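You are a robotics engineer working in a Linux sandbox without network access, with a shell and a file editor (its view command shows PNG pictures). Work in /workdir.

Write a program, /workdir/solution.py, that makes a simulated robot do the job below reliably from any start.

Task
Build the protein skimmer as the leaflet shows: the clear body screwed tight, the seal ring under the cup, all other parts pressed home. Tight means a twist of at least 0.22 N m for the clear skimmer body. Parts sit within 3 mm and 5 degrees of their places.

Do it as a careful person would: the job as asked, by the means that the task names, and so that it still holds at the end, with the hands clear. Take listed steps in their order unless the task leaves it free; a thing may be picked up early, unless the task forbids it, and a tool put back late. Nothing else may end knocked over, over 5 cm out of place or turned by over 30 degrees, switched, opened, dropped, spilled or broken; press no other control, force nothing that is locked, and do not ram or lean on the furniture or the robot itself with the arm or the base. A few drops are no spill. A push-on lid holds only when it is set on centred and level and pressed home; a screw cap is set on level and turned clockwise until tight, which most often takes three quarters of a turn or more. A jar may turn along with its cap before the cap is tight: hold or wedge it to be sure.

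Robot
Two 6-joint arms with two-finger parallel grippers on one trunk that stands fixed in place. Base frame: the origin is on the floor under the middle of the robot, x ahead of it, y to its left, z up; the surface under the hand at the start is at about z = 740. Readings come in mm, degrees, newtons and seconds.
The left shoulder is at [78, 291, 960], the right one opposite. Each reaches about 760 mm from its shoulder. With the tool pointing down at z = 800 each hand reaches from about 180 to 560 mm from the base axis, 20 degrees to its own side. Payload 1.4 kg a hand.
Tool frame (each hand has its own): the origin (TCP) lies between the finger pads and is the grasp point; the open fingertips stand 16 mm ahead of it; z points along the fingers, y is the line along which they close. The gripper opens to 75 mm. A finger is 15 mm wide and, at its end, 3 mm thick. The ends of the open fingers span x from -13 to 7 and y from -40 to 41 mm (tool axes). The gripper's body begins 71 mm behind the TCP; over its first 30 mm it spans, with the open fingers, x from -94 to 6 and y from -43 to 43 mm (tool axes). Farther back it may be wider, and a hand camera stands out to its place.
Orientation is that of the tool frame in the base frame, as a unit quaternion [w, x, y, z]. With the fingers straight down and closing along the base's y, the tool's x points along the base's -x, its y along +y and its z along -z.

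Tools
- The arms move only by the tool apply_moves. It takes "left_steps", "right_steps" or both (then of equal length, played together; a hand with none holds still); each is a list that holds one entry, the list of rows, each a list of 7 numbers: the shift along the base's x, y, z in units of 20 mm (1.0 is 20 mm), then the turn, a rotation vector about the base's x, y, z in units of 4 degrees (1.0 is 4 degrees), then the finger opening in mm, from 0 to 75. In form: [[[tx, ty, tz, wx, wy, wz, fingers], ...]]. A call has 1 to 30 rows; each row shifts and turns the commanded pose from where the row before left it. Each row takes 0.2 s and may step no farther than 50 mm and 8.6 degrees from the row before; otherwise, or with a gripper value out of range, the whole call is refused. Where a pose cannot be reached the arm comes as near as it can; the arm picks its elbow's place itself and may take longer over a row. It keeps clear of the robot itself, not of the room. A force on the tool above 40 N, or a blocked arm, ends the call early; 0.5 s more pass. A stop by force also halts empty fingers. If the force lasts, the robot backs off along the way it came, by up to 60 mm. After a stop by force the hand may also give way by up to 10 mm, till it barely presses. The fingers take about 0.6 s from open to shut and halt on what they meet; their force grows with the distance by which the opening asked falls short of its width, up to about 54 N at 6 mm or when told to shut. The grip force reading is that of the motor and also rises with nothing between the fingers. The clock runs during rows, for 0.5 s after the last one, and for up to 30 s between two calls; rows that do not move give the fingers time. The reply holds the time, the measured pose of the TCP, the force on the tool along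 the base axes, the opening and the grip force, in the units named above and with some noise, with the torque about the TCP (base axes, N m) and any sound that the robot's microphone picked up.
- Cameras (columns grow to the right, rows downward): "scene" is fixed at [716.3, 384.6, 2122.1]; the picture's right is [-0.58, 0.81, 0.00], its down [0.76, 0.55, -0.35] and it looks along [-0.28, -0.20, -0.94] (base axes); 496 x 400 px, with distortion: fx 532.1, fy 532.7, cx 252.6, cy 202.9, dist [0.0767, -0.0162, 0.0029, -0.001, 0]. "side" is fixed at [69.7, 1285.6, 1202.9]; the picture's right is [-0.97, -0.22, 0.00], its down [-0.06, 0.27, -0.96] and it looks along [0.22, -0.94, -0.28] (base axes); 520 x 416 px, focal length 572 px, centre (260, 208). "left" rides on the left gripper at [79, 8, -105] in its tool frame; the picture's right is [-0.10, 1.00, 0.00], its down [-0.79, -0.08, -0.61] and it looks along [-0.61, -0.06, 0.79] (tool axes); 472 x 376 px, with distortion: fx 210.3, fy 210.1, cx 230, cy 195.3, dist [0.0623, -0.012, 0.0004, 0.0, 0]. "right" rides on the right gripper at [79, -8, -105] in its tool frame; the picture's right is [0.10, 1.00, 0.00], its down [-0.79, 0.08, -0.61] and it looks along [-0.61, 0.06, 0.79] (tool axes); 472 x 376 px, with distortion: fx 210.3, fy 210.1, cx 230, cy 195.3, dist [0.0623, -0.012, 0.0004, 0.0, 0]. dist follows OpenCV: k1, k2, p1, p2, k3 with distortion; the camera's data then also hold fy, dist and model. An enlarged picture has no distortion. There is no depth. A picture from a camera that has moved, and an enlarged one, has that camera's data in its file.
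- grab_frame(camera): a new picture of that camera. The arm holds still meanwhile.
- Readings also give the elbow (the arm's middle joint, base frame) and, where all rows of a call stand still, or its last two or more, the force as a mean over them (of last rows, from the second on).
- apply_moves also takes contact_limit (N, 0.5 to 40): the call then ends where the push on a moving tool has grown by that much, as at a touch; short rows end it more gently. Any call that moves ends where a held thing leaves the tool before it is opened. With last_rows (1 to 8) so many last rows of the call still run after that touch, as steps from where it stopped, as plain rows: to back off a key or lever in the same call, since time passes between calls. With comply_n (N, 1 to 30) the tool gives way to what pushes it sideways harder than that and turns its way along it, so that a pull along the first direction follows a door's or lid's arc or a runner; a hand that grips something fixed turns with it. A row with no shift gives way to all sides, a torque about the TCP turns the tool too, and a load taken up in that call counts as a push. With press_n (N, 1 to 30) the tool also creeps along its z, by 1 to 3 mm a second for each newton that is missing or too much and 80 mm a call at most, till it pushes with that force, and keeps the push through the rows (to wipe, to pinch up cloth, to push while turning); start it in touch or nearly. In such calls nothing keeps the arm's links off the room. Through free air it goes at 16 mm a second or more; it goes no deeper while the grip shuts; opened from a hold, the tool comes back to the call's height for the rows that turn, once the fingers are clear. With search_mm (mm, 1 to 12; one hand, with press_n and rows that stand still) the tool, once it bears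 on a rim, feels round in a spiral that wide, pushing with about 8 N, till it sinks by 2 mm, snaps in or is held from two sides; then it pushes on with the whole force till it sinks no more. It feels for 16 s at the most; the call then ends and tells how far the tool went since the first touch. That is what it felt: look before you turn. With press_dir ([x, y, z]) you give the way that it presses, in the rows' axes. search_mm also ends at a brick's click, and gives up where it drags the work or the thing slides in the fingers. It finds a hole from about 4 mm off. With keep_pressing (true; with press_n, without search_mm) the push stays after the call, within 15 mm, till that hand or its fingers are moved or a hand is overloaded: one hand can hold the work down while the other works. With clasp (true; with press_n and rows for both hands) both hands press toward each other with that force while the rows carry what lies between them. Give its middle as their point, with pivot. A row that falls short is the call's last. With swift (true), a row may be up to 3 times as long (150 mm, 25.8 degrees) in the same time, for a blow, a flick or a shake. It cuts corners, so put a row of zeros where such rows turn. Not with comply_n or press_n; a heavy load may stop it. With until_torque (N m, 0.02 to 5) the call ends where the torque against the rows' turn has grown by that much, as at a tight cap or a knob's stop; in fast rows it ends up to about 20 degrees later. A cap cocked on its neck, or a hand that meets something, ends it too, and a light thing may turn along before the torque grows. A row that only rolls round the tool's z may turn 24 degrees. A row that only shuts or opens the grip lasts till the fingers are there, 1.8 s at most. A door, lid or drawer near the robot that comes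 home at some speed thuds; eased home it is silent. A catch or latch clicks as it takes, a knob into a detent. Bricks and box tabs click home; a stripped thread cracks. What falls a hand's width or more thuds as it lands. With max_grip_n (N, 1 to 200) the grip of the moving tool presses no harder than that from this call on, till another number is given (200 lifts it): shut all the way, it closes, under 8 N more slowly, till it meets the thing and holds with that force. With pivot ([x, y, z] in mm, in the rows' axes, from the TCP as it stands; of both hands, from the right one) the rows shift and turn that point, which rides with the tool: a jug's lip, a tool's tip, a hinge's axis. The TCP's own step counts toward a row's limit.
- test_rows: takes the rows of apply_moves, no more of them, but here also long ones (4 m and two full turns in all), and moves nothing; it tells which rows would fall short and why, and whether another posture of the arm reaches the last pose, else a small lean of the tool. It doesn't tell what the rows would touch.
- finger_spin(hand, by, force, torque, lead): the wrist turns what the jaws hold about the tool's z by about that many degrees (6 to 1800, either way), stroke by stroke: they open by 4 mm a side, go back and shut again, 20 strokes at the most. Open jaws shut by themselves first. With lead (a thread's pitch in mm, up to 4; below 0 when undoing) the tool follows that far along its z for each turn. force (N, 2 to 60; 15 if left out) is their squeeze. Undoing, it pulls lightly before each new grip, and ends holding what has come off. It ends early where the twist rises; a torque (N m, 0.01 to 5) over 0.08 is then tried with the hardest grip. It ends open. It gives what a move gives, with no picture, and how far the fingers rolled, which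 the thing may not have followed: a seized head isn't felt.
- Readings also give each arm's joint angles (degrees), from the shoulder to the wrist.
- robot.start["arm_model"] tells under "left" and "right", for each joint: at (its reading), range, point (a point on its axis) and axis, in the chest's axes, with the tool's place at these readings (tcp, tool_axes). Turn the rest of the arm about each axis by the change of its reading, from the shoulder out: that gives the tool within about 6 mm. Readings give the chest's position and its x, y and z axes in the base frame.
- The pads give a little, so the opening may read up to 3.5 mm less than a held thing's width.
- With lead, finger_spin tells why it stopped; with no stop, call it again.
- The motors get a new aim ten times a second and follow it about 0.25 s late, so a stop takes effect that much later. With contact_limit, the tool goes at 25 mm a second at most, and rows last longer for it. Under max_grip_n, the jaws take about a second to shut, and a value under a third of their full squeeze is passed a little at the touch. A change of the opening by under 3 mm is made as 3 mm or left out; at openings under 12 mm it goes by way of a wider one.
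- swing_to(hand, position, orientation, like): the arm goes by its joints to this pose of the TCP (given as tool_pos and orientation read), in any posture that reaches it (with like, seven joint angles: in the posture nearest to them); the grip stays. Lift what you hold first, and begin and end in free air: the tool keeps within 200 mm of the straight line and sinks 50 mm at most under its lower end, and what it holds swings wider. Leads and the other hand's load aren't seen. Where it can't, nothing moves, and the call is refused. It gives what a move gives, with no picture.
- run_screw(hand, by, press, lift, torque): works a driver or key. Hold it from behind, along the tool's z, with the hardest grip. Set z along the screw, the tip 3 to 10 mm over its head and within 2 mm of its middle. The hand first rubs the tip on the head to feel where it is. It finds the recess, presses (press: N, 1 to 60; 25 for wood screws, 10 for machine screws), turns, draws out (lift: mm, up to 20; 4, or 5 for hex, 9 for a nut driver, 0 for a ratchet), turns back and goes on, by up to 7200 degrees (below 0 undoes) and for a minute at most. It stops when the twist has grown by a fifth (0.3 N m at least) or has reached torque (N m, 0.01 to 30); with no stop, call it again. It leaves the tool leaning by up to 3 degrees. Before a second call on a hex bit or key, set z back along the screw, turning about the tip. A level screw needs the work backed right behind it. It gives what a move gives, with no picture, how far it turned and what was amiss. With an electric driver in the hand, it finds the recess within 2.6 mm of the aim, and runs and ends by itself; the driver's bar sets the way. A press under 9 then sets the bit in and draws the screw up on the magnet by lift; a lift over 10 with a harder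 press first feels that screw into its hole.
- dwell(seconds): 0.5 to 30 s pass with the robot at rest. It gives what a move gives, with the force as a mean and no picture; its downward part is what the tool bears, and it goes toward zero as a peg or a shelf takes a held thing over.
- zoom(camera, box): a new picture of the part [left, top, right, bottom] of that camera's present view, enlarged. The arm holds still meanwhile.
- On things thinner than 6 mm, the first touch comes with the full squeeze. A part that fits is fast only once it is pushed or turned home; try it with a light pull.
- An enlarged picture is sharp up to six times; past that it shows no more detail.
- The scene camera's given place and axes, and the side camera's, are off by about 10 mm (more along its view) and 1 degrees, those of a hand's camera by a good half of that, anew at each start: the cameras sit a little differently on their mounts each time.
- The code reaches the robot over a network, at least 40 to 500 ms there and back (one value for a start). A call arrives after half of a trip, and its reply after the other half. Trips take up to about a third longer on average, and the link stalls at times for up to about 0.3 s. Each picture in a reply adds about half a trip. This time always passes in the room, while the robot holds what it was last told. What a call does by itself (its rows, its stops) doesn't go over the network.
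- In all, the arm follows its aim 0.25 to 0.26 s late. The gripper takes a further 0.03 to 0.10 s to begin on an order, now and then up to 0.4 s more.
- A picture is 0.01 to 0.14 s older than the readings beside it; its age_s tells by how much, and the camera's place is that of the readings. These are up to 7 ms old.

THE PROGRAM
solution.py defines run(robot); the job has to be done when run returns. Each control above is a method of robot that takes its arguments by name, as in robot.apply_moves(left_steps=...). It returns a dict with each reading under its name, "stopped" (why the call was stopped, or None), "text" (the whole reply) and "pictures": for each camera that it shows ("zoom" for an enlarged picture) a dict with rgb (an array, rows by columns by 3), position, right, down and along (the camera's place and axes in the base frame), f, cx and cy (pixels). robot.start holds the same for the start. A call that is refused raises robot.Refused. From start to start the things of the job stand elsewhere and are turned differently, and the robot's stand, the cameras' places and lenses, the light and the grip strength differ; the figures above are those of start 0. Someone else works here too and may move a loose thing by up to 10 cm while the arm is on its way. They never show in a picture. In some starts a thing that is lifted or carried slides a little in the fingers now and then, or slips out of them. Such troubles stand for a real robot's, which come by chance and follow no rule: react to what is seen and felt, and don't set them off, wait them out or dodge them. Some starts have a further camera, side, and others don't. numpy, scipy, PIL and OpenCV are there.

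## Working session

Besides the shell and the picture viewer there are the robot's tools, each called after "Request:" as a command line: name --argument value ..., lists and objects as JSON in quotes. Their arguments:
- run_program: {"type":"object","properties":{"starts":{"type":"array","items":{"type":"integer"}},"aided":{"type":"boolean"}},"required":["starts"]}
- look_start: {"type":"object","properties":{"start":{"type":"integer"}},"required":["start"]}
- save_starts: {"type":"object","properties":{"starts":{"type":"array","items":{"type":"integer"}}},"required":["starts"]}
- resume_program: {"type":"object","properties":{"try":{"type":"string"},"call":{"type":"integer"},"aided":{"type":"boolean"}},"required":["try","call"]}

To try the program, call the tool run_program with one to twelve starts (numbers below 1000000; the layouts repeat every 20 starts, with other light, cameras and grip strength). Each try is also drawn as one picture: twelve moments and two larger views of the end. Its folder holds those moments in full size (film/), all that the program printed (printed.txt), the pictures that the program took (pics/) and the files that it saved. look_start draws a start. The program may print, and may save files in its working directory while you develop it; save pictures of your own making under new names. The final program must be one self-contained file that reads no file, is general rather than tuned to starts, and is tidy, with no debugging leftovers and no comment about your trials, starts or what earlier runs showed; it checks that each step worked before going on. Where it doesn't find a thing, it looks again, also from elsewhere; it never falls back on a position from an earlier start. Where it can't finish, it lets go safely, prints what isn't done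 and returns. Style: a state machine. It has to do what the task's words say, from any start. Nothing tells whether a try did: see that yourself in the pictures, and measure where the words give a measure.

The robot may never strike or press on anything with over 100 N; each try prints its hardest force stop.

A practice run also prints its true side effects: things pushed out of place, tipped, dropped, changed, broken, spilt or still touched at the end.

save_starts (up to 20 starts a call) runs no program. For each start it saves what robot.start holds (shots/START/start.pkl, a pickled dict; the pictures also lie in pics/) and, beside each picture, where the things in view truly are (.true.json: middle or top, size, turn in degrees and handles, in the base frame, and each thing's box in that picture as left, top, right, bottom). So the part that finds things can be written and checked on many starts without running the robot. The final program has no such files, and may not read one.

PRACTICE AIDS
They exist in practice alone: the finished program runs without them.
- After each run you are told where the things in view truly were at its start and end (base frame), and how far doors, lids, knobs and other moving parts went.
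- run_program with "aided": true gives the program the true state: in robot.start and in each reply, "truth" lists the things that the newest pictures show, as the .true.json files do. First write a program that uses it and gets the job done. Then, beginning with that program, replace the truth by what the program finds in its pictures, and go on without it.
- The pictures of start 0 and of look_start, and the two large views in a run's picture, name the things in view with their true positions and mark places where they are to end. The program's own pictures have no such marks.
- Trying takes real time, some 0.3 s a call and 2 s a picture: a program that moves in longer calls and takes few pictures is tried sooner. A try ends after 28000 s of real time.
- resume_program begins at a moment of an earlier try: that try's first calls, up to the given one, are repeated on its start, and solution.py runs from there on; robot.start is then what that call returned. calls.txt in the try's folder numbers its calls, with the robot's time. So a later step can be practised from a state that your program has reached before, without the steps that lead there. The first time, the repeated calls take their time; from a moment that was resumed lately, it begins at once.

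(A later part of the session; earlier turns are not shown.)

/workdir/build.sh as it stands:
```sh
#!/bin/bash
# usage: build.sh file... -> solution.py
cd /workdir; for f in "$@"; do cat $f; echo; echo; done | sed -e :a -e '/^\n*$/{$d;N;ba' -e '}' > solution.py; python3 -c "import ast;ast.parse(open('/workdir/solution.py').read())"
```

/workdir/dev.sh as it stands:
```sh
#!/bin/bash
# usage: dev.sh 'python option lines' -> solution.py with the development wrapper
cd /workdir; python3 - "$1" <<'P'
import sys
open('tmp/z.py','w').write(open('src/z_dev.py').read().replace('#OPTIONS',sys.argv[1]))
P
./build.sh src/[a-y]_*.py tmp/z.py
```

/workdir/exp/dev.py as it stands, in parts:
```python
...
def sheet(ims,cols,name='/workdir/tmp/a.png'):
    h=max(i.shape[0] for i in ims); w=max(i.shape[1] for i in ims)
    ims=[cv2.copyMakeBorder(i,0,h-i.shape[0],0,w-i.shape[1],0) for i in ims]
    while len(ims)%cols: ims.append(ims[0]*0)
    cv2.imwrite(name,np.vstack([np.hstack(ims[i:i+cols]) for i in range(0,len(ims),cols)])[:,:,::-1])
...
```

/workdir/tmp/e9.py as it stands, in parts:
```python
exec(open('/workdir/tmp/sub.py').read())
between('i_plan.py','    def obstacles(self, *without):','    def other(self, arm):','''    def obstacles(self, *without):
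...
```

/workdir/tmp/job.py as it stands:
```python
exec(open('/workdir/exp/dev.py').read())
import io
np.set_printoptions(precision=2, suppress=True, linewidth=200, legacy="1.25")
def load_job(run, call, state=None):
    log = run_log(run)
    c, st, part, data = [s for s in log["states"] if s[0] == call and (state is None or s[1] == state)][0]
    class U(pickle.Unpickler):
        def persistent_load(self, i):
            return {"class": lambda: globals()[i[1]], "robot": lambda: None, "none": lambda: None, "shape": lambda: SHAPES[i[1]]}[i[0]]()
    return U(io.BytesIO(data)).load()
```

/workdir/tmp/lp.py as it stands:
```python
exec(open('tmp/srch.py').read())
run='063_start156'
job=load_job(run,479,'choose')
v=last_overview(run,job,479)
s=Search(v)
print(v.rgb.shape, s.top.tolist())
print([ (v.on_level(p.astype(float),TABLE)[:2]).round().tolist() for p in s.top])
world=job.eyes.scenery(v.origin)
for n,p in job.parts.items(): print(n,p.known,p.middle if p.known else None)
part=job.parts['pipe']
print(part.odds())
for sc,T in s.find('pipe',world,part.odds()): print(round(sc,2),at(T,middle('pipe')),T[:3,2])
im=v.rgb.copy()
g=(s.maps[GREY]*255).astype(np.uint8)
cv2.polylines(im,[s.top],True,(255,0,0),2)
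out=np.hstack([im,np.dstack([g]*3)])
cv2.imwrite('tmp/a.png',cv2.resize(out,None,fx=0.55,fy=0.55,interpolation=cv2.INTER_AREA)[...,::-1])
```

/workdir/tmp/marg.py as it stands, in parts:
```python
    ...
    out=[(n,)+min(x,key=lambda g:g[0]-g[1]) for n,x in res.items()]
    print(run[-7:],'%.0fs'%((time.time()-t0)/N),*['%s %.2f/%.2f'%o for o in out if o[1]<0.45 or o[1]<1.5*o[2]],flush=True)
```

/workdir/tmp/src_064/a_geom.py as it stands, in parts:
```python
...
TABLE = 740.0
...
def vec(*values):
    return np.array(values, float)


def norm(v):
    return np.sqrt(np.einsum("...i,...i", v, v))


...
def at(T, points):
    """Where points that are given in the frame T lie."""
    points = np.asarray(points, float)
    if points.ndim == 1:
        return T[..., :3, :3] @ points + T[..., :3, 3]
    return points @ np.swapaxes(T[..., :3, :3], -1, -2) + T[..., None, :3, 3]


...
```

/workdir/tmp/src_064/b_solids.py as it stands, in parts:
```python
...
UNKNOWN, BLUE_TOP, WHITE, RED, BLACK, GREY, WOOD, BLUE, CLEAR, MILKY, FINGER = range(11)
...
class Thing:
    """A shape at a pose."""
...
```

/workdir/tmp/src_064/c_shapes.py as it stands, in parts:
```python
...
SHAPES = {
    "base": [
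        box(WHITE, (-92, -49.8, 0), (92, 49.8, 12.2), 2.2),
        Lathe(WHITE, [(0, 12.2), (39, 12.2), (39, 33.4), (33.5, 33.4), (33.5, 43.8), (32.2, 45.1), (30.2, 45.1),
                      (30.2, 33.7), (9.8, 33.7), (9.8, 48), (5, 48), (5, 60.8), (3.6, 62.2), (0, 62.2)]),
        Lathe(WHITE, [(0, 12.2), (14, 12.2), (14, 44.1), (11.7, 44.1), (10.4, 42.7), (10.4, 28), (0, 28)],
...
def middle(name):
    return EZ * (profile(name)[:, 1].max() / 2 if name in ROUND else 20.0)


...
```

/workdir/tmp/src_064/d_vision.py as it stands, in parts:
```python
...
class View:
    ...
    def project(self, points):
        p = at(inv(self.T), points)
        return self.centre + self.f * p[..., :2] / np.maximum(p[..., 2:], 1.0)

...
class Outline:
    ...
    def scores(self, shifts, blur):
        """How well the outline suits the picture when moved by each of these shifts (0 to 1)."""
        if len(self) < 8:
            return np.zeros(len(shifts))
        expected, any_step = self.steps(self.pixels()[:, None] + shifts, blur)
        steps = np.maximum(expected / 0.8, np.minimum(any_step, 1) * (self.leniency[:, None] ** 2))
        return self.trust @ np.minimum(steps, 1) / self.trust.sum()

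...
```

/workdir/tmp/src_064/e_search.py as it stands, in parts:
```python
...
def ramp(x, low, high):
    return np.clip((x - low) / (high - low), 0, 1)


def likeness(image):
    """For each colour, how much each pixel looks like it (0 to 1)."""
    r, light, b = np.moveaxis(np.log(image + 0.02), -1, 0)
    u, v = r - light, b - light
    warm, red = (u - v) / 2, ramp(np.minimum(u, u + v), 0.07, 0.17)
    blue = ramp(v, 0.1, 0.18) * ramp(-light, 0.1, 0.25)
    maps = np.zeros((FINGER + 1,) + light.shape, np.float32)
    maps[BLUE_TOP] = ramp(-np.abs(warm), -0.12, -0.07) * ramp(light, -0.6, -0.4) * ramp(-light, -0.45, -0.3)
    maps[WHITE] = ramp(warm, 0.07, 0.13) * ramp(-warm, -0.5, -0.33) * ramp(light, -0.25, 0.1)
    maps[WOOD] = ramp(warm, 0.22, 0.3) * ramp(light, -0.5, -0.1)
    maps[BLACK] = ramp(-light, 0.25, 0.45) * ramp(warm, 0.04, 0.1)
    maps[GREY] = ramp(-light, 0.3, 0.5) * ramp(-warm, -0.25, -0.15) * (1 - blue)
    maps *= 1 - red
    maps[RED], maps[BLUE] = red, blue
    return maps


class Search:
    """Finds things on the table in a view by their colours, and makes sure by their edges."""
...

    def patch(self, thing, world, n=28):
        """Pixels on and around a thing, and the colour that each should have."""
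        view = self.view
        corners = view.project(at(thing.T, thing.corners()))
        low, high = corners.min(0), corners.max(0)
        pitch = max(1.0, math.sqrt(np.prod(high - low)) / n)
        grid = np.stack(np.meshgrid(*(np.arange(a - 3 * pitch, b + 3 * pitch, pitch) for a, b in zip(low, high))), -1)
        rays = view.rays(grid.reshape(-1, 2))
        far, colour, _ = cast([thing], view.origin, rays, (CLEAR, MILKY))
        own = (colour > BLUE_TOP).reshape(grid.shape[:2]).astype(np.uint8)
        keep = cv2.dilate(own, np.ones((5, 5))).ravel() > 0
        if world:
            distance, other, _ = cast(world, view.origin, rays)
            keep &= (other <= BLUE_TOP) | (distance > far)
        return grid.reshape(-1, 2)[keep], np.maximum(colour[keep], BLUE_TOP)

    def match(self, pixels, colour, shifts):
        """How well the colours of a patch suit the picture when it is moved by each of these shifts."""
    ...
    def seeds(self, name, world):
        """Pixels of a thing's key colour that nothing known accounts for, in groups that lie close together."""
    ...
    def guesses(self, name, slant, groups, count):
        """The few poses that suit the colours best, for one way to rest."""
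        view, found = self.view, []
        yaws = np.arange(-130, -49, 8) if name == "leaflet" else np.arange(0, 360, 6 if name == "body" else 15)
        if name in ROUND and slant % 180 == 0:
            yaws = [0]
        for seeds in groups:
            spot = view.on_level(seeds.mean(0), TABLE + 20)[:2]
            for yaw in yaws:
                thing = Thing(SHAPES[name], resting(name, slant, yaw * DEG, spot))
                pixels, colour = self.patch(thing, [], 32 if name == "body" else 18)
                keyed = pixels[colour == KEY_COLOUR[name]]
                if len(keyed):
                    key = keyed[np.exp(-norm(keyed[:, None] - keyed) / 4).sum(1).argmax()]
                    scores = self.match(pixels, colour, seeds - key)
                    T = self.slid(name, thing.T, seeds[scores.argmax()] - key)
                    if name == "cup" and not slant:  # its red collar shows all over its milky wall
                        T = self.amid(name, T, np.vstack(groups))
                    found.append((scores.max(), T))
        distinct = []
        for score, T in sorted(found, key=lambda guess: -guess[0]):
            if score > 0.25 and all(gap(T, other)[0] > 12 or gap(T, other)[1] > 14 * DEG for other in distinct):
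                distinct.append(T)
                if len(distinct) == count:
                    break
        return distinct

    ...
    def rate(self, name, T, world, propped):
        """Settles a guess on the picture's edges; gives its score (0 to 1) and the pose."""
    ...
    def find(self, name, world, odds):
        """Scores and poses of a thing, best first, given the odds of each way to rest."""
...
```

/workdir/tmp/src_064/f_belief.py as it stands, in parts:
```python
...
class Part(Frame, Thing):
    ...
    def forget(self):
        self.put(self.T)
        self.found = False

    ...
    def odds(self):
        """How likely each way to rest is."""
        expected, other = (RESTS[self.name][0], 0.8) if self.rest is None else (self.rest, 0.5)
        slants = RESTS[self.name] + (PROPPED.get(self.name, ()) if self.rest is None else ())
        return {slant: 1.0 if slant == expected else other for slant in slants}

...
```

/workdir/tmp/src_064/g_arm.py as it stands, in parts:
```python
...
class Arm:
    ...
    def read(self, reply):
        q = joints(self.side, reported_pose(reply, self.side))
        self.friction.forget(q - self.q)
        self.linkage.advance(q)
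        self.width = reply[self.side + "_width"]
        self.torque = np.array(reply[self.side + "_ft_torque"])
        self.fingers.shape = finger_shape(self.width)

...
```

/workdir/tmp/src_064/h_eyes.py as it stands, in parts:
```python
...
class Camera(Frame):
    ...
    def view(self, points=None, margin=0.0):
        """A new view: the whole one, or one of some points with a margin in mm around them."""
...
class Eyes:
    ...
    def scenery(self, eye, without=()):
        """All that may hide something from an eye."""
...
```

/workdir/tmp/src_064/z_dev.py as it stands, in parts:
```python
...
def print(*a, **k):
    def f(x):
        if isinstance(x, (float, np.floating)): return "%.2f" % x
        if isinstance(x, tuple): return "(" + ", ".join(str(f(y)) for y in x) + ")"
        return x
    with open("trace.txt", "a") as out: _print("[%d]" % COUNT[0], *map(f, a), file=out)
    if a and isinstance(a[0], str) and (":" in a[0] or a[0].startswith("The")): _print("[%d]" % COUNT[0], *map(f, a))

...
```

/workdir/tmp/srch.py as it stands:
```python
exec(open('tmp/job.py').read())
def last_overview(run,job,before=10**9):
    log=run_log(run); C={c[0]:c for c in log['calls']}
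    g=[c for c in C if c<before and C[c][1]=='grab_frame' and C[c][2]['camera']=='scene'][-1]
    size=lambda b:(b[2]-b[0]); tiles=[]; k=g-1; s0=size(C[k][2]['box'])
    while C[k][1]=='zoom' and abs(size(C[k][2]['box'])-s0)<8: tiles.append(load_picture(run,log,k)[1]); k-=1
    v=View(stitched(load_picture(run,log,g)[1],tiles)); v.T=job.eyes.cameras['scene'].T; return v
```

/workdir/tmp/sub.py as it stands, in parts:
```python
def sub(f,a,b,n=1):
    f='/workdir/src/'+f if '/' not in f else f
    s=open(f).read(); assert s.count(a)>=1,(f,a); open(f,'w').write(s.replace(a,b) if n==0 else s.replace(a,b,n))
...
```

```bash
cd /workdir && export OMP_NUM_THREADS=1 && python3 - <<'P'
exec(open('tmp/sub.py').read())
sub('src/e_search.py','''                    found.append((scores.max(), T))
        distinct''','''                    if not (name == "pipe" and slant and self.on_edge(at(T, middle(name)))):
                        found.append((scores.max(), T))
        distinct''')
sub('src/e_search.py','''    def patch(self, thing, world, n=28):''','''    def on_edge(self, point):
        """Whether a point is over the table's edge, whose shadow looks like a lying pipe."""
        inside = cv2.pointPolygonTest(self.top, self.view.project(vec(*point[:2], TABLE)).tolist(), True)
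        return inside * norm(point - self.view.origin) / self.view.f < 22

    def patch(self, thing, world, n=28):''')
P
python3 tmp/lp.py | tail -5; grep -n "def odds" -A14 src/f_belief.py; grep -n '"pipe"' src/c_shapes.py
```

```text
pipe True [ 152.25 -160.08  750.  ]
knob True [475.9  327.08 753.39]
tube True [ 315.85 -389.19  799.47]
muffler True [252.52 -69.42 753.  ]
{0: 1.0, 90: 0.5}
113:    def odds(self):
114-        """How likely each way to rest is."""
115-        expected, other = (RESTS[self.name][0], 0.8) if self.rest is None else (self.rest, 0.5)
116-        slants = RESTS[self.name] + (PROPPED.get(self.name, ()) if self.rest is None else ())
117-        return {slant: 1.0 if slant == expected else other for slant in slants}
118-
119-    def nearest_rest(self):
120-        return min(RESTS[self.name], key=lambda slant: abs(slant - self.slant))
121-
122-    def rest_pose(self):
123-        """The pose in which it would come to rest on the table from where it is."""
124-        model = resting(self.name, self.nearest_rest(), azimuth(self.axis), self.middle[:2])
125-        T = turned(self.T, turn_onto(self.axis, model[:3, 2]), self.middle)
126-        return shifted(T, at(model, middle(self.name)) - self.middle)
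127-
37:    "pipe": [
49:         "cup": (0, 95, 180), "lid": (0, 144, 180), "pipe": (0, 90), "knob": (0, 90, 180), "tube": (90,),
```

```bash
cd /workdir && export OMP_NUM_THREADS=1 && cat > tmp/lp.py <<'P'
exec(open('tmp/srch.py').read())
run='063_start156'
job=load_job(run,479,'choose')
v=last_overview(run,job,479)
s=Search(v)
part=job.parts['pipe']; part.forget()
world=job.eyes.scenery(v.origin)
g=s.seeds('pipe',world)
for T in s.guesses('pipe',90,g,10):
    th=Thing(SHAPES['pipe'],T); px,c=s.patch(th,[],18)
    sc,T2=s.rate('pipe',T,world,False)
    print(at(T,middle('pipe')),T[:3,2],s.match(px,c,np.zeros((1,2))),round(sc,2))
for sc,T in s.find('pipe',world,part.odds()): print(round(sc,2),at(T,middle('pipe')),T[:3,2])
image = cv2.GaussianBlur(v.image, (0, 0), 0.7)
r, light, b = np.moveaxis(np.log(image + 0.02), -1, 0); u_,v_=r-light,b-light; warm=(u_-v_)/2
sl=np.s_[600:740,930:1130]
ims=[v.rgb[sl],np.dstack([np.clip(128+warm[sl]*800,0,255).astype(np.uint8)]*3),np.dstack([np.clip(128+light[sl]*200,0,255).astype(np.uint8)]*3)]
sheet([cv2.resize(i,None,fx=2.5,fy=2.5) for i in ims],3)
print(warm[655:680,1020].round(2),light[655:680,1020].round(2))
m=(s.maps[BLUE_TOP]>0.1)[450:800,200:1300]; print(np.percentile(warm[450:800,200:1300][m],[50,90,99,99.9]))
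P
python3 tmp/lp.py
```

```text
[ 815.79 -384.48  750.  ] [0.5  0.87 0.  ] [0.64] 0.0
[ 815.79 -384.48  750.  ] [-0.5  -0.87  0.  ] [0.64] 0.0
[ 816.86 -384.28  750.  ] [0.97 0.26 0.  ] [0.63] 0.06
[ 816.86 -384.28  750.  ] [-0.97 -0.26  0.  ] [0.63] 0.06
[ 796.34 -390.95  750.  ] [0.87 0.5  0.  ] [0.6] 0.02
[ 796.34 -390.95  750.  ] [-0.87 -0.5   0.  ] [0.6] 0.02
[ 806.18 -387.65  750.  ] [0.71 0.71 0.  ] [0.58] 0.0
[ 806.18 -387.65  750.  ] [-0.71 -0.71  0.  ] [0.58] 0.0
[ 797.58 -386.73  750.  ] [-0.5   0.87  0.  ] [0.57] 0.07
[ 797.58 -386.73  750.  ] [ 0.5  -0.87  0.  ] [0.57] 0.07
[0.08 0.09 0.1  0.11 0.11 0.11 0.12 0.11 0.11 0.11 0.11 0.11 0.1  0.09 0.09 0.09 0.08 0.07 0.06 0.05 0.04 0.04 0.04 0.01 0.  ] [-0.22 -0.23 -0.2  -0.17 -0.13 -0.05  0.06  0.14  0.14  0.06 -0.03 -0.11 -0.17 -0.21 -0.24 -0.28 -0.36 -0.45 -0.57 -0.75 -1.   -1.11 -1.   -0.7  -0.29]
[-0.    0.02  0.07  0.12]
```

View /workdir/tmp/a.png

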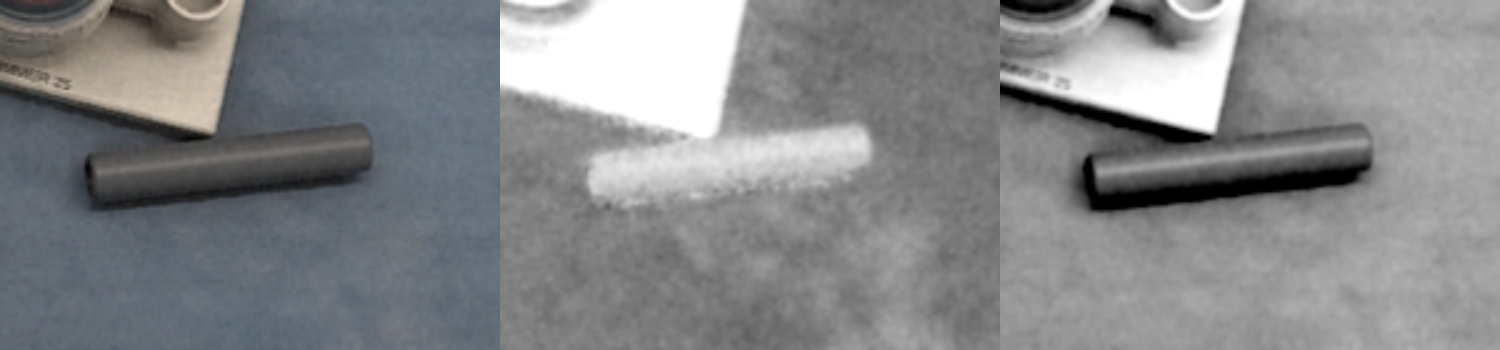

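```bash
cd /workdir && export OMP_NUM_THREADS=1 && (N=1 python3 tmp/marg.py 0 1 2 3 4 5 6 7 8 9 > tmp/m_old_a.txt 2>&1 & N=1 python3 tmp/marg.py 038_start40 038_start41 038_start42 038_start43 038_start44 038_start45 038_start46 038_start47 038_start48 038_start49 > tmp/m_old_b.txt 2>&1; wait); cat tmp/m_old_a.txt; tail -12 tmp/m_old_b.txt
python3 - <<'P'
exec(open('tmp/sub.py').read())
sub('src/e_search.py','''    maps[GREY] = ramp(-light, 0.3, 0.5) * ramp(-warm, -0.25, -0.15) * (1 - blue)
''','''    shaded, lit = ramp(-light, 0.3, 0.5), ramp(warm, 0.05, 0.09) * ramp(-light, -0.15, 0.05)
    maps[GREY] = np.maximum(shaded, lit) * ramp(-warm, -0.25, -0.15) * (1 - blue)
''')
P
python3 tmp/lp.py | head -14
```

```text
0 8s
1 26s
2 9s muffler 0.74/0.58
3 15s
4 14s
5 12s
6 20s
7 14s
8 20s
9 15s
start40 14s
start41 12s
start42 14s
start43 15s
start44 17s
start45 9s
start46 15s
start47 11s
start48 11s
start49 22s
[407.8 158.2 750. ] [0. 1. 0.] [0.75] 0.45
[407.8 158.2 750. ] [-0. -1.  0.] [0.75] 0.45
[402.43 173.75 750.  ] [-0.26  0.97  0.  ] [0.74] 0.25
[402.43 173.75 750.  ] [ 0.26 -0.97  0.  ] [0.74] 0.23
[396.05 198.86 750.  ] [-0.26  0.97  0.  ] [0.73] 0.15
[396.05 198.86 750.  ] [ 0.26 -0.97  0.  ] [0.73] 0.15
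[404.29 182.1  750.  ] [0.26 0.97 0.  ] [0.66] 0.08
[404.29 182.1  750.  ] [-0.26 -0.97  0.  ] [0.66] 0.08
[411.96 157.66 750.  ] [-0.26  0.97  0.  ] [0.67] 0.44
[411.96 157.66 750.  ] [ 0.26 -0.97  0.  ] [0.67] 0.44
0.22 [405.18 159.9  750.02] [ 0.11 -0.99 -0.  ]
0.22 [405.18 159.9  750.02] [-0.11  0.99  0.  ]
0.12 [403.82 171.98 749.99] [-0.12  0.99 -0.  ]
[0.08 0.09 0.1  0.11 0.11 0.11 0.12 0.11 0.11 0.11 0.11 0.11 0.1  0.09 0.09 0.09 0.08 0.07 0.06 0.05 0.04 0.04 0.04 0.01 0.  ] [-0.22 -0.23 -0.2  -0.17 -0.13 -0.05  0.06  0.14  0.14  0.06 -0.03 -0.11 -0.17 -0.21 -0.24 -0.28 -0.36 -0.45 -0.57 -0.75 -1.   -1.11 -1.   -0.7  -0.29]
```

```bash
cd /workdir && export OMP_NUM_THREADS=1 && sed -i 's/if o\[1\]<0.45 or o\[1\]<1.5\*o\[2\]\]/if o[1]<0.45 or o[1]<1.5*o[2] or o[0] in ONLY]/' tmp/marg.py && (ONLY=pipe N=1 python3 tmp/marg.py 0 1 2 3 4 5 6 7 8 9 10 11 12 13 14 15 16 17 18 19 > tmp/m_new_a.txt 2>&1 & ONLY=pipe N=1 python3 tmp/marg.py 038_start36 038_start40 038_start41 038_start42 038_start43 038_start44 038_start45 038_start46 038_start47 038_start48 038_start49 038_start50 > tmp/m_new_b.txt 2>&1; wait); paste tmp/m_new_a.txt tmp/m_new_b.txt; sed -n 1,60p src/z_dev.py
```

```text
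0 8s pipe 0.64/0.00	start36 10s pipe 0.51/0.00
1 27s pipe 0.95/0.14	start40 14s pipe 0.61/0.26
2 9s muffler 0.74/0.58 pipe 0.77/0.22	start41 12s pipe 0.89/0.30
3 14s pipe 0.95/0.12	start42 14s pipe 0.95/0.19
4 13s pipe 0.91/0.16	start43 14s pipe 0.88/0.00
5 11s pipe 0.72/0.00	start44 16s pipe 0.83/0.00
6 21s pipe 0.92/0.24	start45 9s pipe 0.52/0.00
7 15s pipe 0.79/0.24	start46 15s pipe 0.90/0.16
8 20s pipe 0.65/0.00	start47 12s pipe 0.86/0.11
9 14s pipe 0.81/0.00	start48 11s pipe 0.67/0.00
10 11s pipe 0.63/0.23	start49 22s pipe 0.91/0.17
11 22s pipe 0.87/0.23	start50 16s pipe 0.69/0.00
12 18s pipe 0.96/0.19	
13 14s pipe 0.97/0.25	
14 8s pipe 0.64/0.22	
15 13s pipe 0.80/0.13	
16 8s pipe 0.67/0.00	
17 15s pipe 0.85/0.00	
18 10s pipe 0.89/0.16	
19 16s pipe 0.52/0.00	
# ---- development wrapper (not in the final program)
import pickle, time, io, os, traceback
np.set_printoptions(precision=2, suppress=True, linewidth=200, legacy="1.25")
RESUME = None
STOP_AT = SEED = DROPS = None
#OPTIONS
LOG = {"calls": [], "sights": [], "states": []}
COUNT = [0]
TRUTH = {}
RNG = []
NAMES={'skimmer base':'base','black seal ring':'ring','red bubble plate':'plate','clear skimmer body':'body','collection cup':'cup','red cup lid':'lid','grey drain pipe':'pipe','red level knob':'knob','blue air tube':'tube','white air muffler':'muffler','skimmer parts holder':'holder'}
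_print = print
def print(*a, **k):
    def f(x):
        if isinstance(x, (float, np.floating)): return "%.2f" % x
        if isinstance(x, tuple): return "(" + ", ".join(str(f(y)) for y in x) + ")"
        return x
    with open("trace.txt", "a") as out: _print("[%d]" % COUNT[0], *map(f, a), file=out)
    if a and isinstance(a[0], str) and (":" in a[0] or a[0].startswith("The")): _print("[%d]" % COUNT[0], *map(f, a))

class Recorder:
    def __init__(self, robot):
        self._robot, self.start, self.Refused = robot, robot.start, robot.Refused
    def __getattr__(self, name):
        if name.startswith("_"): raise AttributeError(name)
        def call(**kw):
            job = JOB[0]
            if DROPS and name == "apply_moves" and job.arm.held and job.arm.side + "_steps" in kw and any(f.name == "travel" for f in traceback.extract_stack()):
                if not RNG:
                    RNG.append(np.random.default_rng(int(self.start["pictures"]["scene"]["rgb"].sum()))); RNG.append(DROPS(RNG[0]))
                if job.arm.held.name in RNG[1] and RNG[0].random() < 0.8:
                    RNG[1].remove(job.arm.held.name)
                    key = job.arm.side + "_steps"; rows = [list(r) for r in kw[key][0]]
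                    k = int(RNG[0].integers(len(rows))); rows = rows[:k + 2]
                    for r in rows[k:]: r[6] = min(75, job.arm.width + 10)
                    self._robot.apply_moves(**{key: [rows]}); COUNT[0] += 1
                    print("drop test: the", job.arm.held.name, "in row", k, "of", len(kw[key][0]))
                    kw = {key: [[[0] * 7] * 2]}
                    reply = {**self._robot.apply_moves(**kw), "stopped": "the held thing left the tool"}
                else: reply = getattr(self._robot, name)(**kw)
            else: reply = getattr(self._robot, name)(**kw)
            COUNT[0] += 1
            slim = {k: v for k, v in reply.items() if k != "pictures"}
            slim["pictures"] = {c: {k: v for k, v in p.items() if k != "rgb"} for c, p in reply.get("pictures", {}).items()}
            LOG["calls"].append((COUNT[0], name, kw, slim))
            for t in reply.get("truth") or []:
                if t["name"] in NAMES: TRUTH[NAMES[t["name"]]] = t
            if name not in ("zoom", "grab_frame"):
                side = kw.get("hand") or ("left" if "left_steps" in kw else "right")
                rows = kw.get(side + "_steps", [[]])[0]
                extra = {k: v for k, v in reply.items() if "sound" in k or "heard" in k}
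                print("   ~", name[:5], side[0], len(rows), "t%.0f" % reply["time_s"], np.array(reply[side + "_tool_pos"]), "F", np.array(reply[side + "_ft_force"]),
                      "M", np.array(reply[side + "_ft_torque"]), "w", reply[side + "_width"], reply[side + "_grasp_force"], (reply["stopped"] or "")[:70], extra or "", [l for l in reply["text"].split("\n") if "out of reach" in l or "felt" in l] or "")
            return reply
        return call

class _P(pickle.Pickler):
    def persistent_id(self, o):
        if isinstance(o, type) and globals().get(o.__name__) is o and o.__module__ == Assembly.__module__: return ("class", o.__name__)
        if isinstance(o, Recorder): return ("robot", 0)
```

```bash
cd /workdir && ./dev.sh 'RESUME=("061_start156",460,"recover")' && grep -n "RESUME" solution.py | head; head -5 runs/063_start156/printed.txt
```

```text
2632:RESUME = None
2634:RESUME=("061_start156",460,"recover")
2769:        if RESUME:
2774:            chosen = min(RESUME, key=off) if isinstance(RESUME, list) else RESUME
[479] choose: there is no way to bring the pipe home
[487] choose: there is no way to bring the pipe home
[502] choose: there is no way to bring the pipe home
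[510] choose: there is no way to bring the pipe home
[539] choose: there is no way to bring the pipe home
```

Request:
resume_program --try "061_start156" --call 460 --aided true

```text
start 156: the program ran to its end; ended at 1183 s after 277 calls; force stops 0; side effects: none; picture: runs/065_start156/film.png
truly, at the start (base frame, mm): skimmer base middle [288.0, 113.0, 773.0], turned -130.0 degrees; black seal ring middle [286.0, -313.0, 761.0], turned -63.0 degrees; red bubble plate middle [256.0, 325.0, 750.0], turned 78.0 degrees; clear skimmer body middle [457.0, -71.0, 773.0], turned -156.0 degrees; collection cup middle [340.0, -624.0, 771.0], turned -34.0 degrees; red cup lid middle [427.0, -221.0, 753.0], turned -53.0 degrees; grey drain pipe middle [431.0, 245.0, 797.0], turned -104.0 degrees; red level knob middle [474.0, 330.0, 754.0], turned 133.0 degrees; blue air tube middle [324.0, -386.0, 800.0], turned -63.0 degrees; white air muffler middle [258.0, -69.0, 753.0], turned -57.0 degrees; skimmer parts holder middle [300.0, -340.0, 754.0], turned -63.0 degrees; leaflet middle [696.0, -196.0, 873.0], turned -97.0 degrees
truly, at the end (base frame, mm): skimmer base middle [321.0, 80.0, 773.0], turned 75.0 degrees; black seal ring middle [322.0, 80.0, 893.0], turned -148.0 degrees; red bubble plate middle [321.0, 80.0, 798.0], turned -21.0 degrees; clear skimmer body middle [321.0, 80.0, 842.0], turned 28.0 degrees; collection cup middle [321.0, 80.0, 926.0], turned 67.0 degrees; red cup lid middle [321.0, 80.0, 964.0], turned -16.0 degrees; grey drain pipe middle [339.0, 146.0, 826.0], turned -144.0 degrees; red level knob middle [339.0, 146.0, 881.0], turned 151.0 degrees; blue air tube middle [305.0, 16.0, 840.0], turned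 -90.0 degrees; white air muffler middle [305.0, 16.0, 897.0], turned -48.0 degrees; skimmer parts holder middle [299.0, -340.0, 754.0], turned -63.0 degrees; purple rock middle [319.0, 796.0, 765.0], turned -5.0 degrees
[479] choose: there is no way to bring the pipe home
[487] choose: there is no way to bring the pipe home
[737] The skimmer is built.
wall 412 cpu 48 calls 737
```

```bash
cd /workdir && ./build.sh src/[a-y]_*.py && rm -rf tmp/src_066 && cp -r src tmp/src_066 && wc -l solution.py && awk 'length>120{print FILENAME": "FNR}' solution.py; python3 - <<'P'
import ast,re,collections
s=open('solution.py').read(); t=ast.parse(s)
words=collections.Counter(re.findall(r'[A-Za-z_]\w*',s))
names=set()
for n in ast.walk(t):
    if isinstance(n,(ast.FunctionDef,ast.ClassDef)): names.add(n.name)
    elif isinstance(n,ast.Name) and isinstance(n.ctx,ast.Store): names.add(n.id)
    elif isinstance(n,ast.Attribute) and isinstance(n.ctx,ast.Store): names.add(n.attr)
    elif isinstance(n,ast.alias): names.add(n.asname or n.name)
    elif isinstance(n,ast.arg): names.add(n.arg)
print([n for n in names if words[n]<2])
print(re.findall(r'.*(?:open\(|pickle|truth|print\().*',s))
P
python3 -m pyflakes solution.py 2>&1 | head; sed -n 1,40p solution.py
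```

```text
2626 solution.py
['__len__']
['                print(f"{state.__name__}: {trouble}")', '        print("Not fitted: " + ", ".join(self.todo) if self.todo else "The skimmer is built.")']
python3.13: No module named pyflakes
"""Builds the protein skimmer with two soft arms.

The parts are known by their shapes. Their outlines are fitted to the pictures, and one Kalman filter
turns these fits into the poses of the parts and the errors of the arms and cameras. A state machine
(see Assembly) picks each part, lines it up by sight, presses or screws it home and checks the result.
"""
import collections
import contextlib
import copy
import functools
import heapq
import itertools
import math
from typing import NamedTuple, Optional

import cv2
import numpy as np
from scipy.spatial import ConvexHull
from scipy.spatial.distance import cdist
from scipy.spatial.transform import Rotation

# ------------------------------------------------------------------ geometry
# Lengths are in mm, angles in radians, poses are 4 x 4 matrices; most functions also take stacks of them.

DEG = math.pi / 180
TABLE = 740.0
EX, EY, EZ = np.eye(3)
LEVEL = np.array([1.0, 1.0, 0.0])


def vec(*values):
    return np.array(values, float)


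def norm(v):
    return np.sqrt(np.einsum("...i,...i", v, v))


def unit(v):
    return v / np.maximum(norm(v), 1e-12)[..., None]
```

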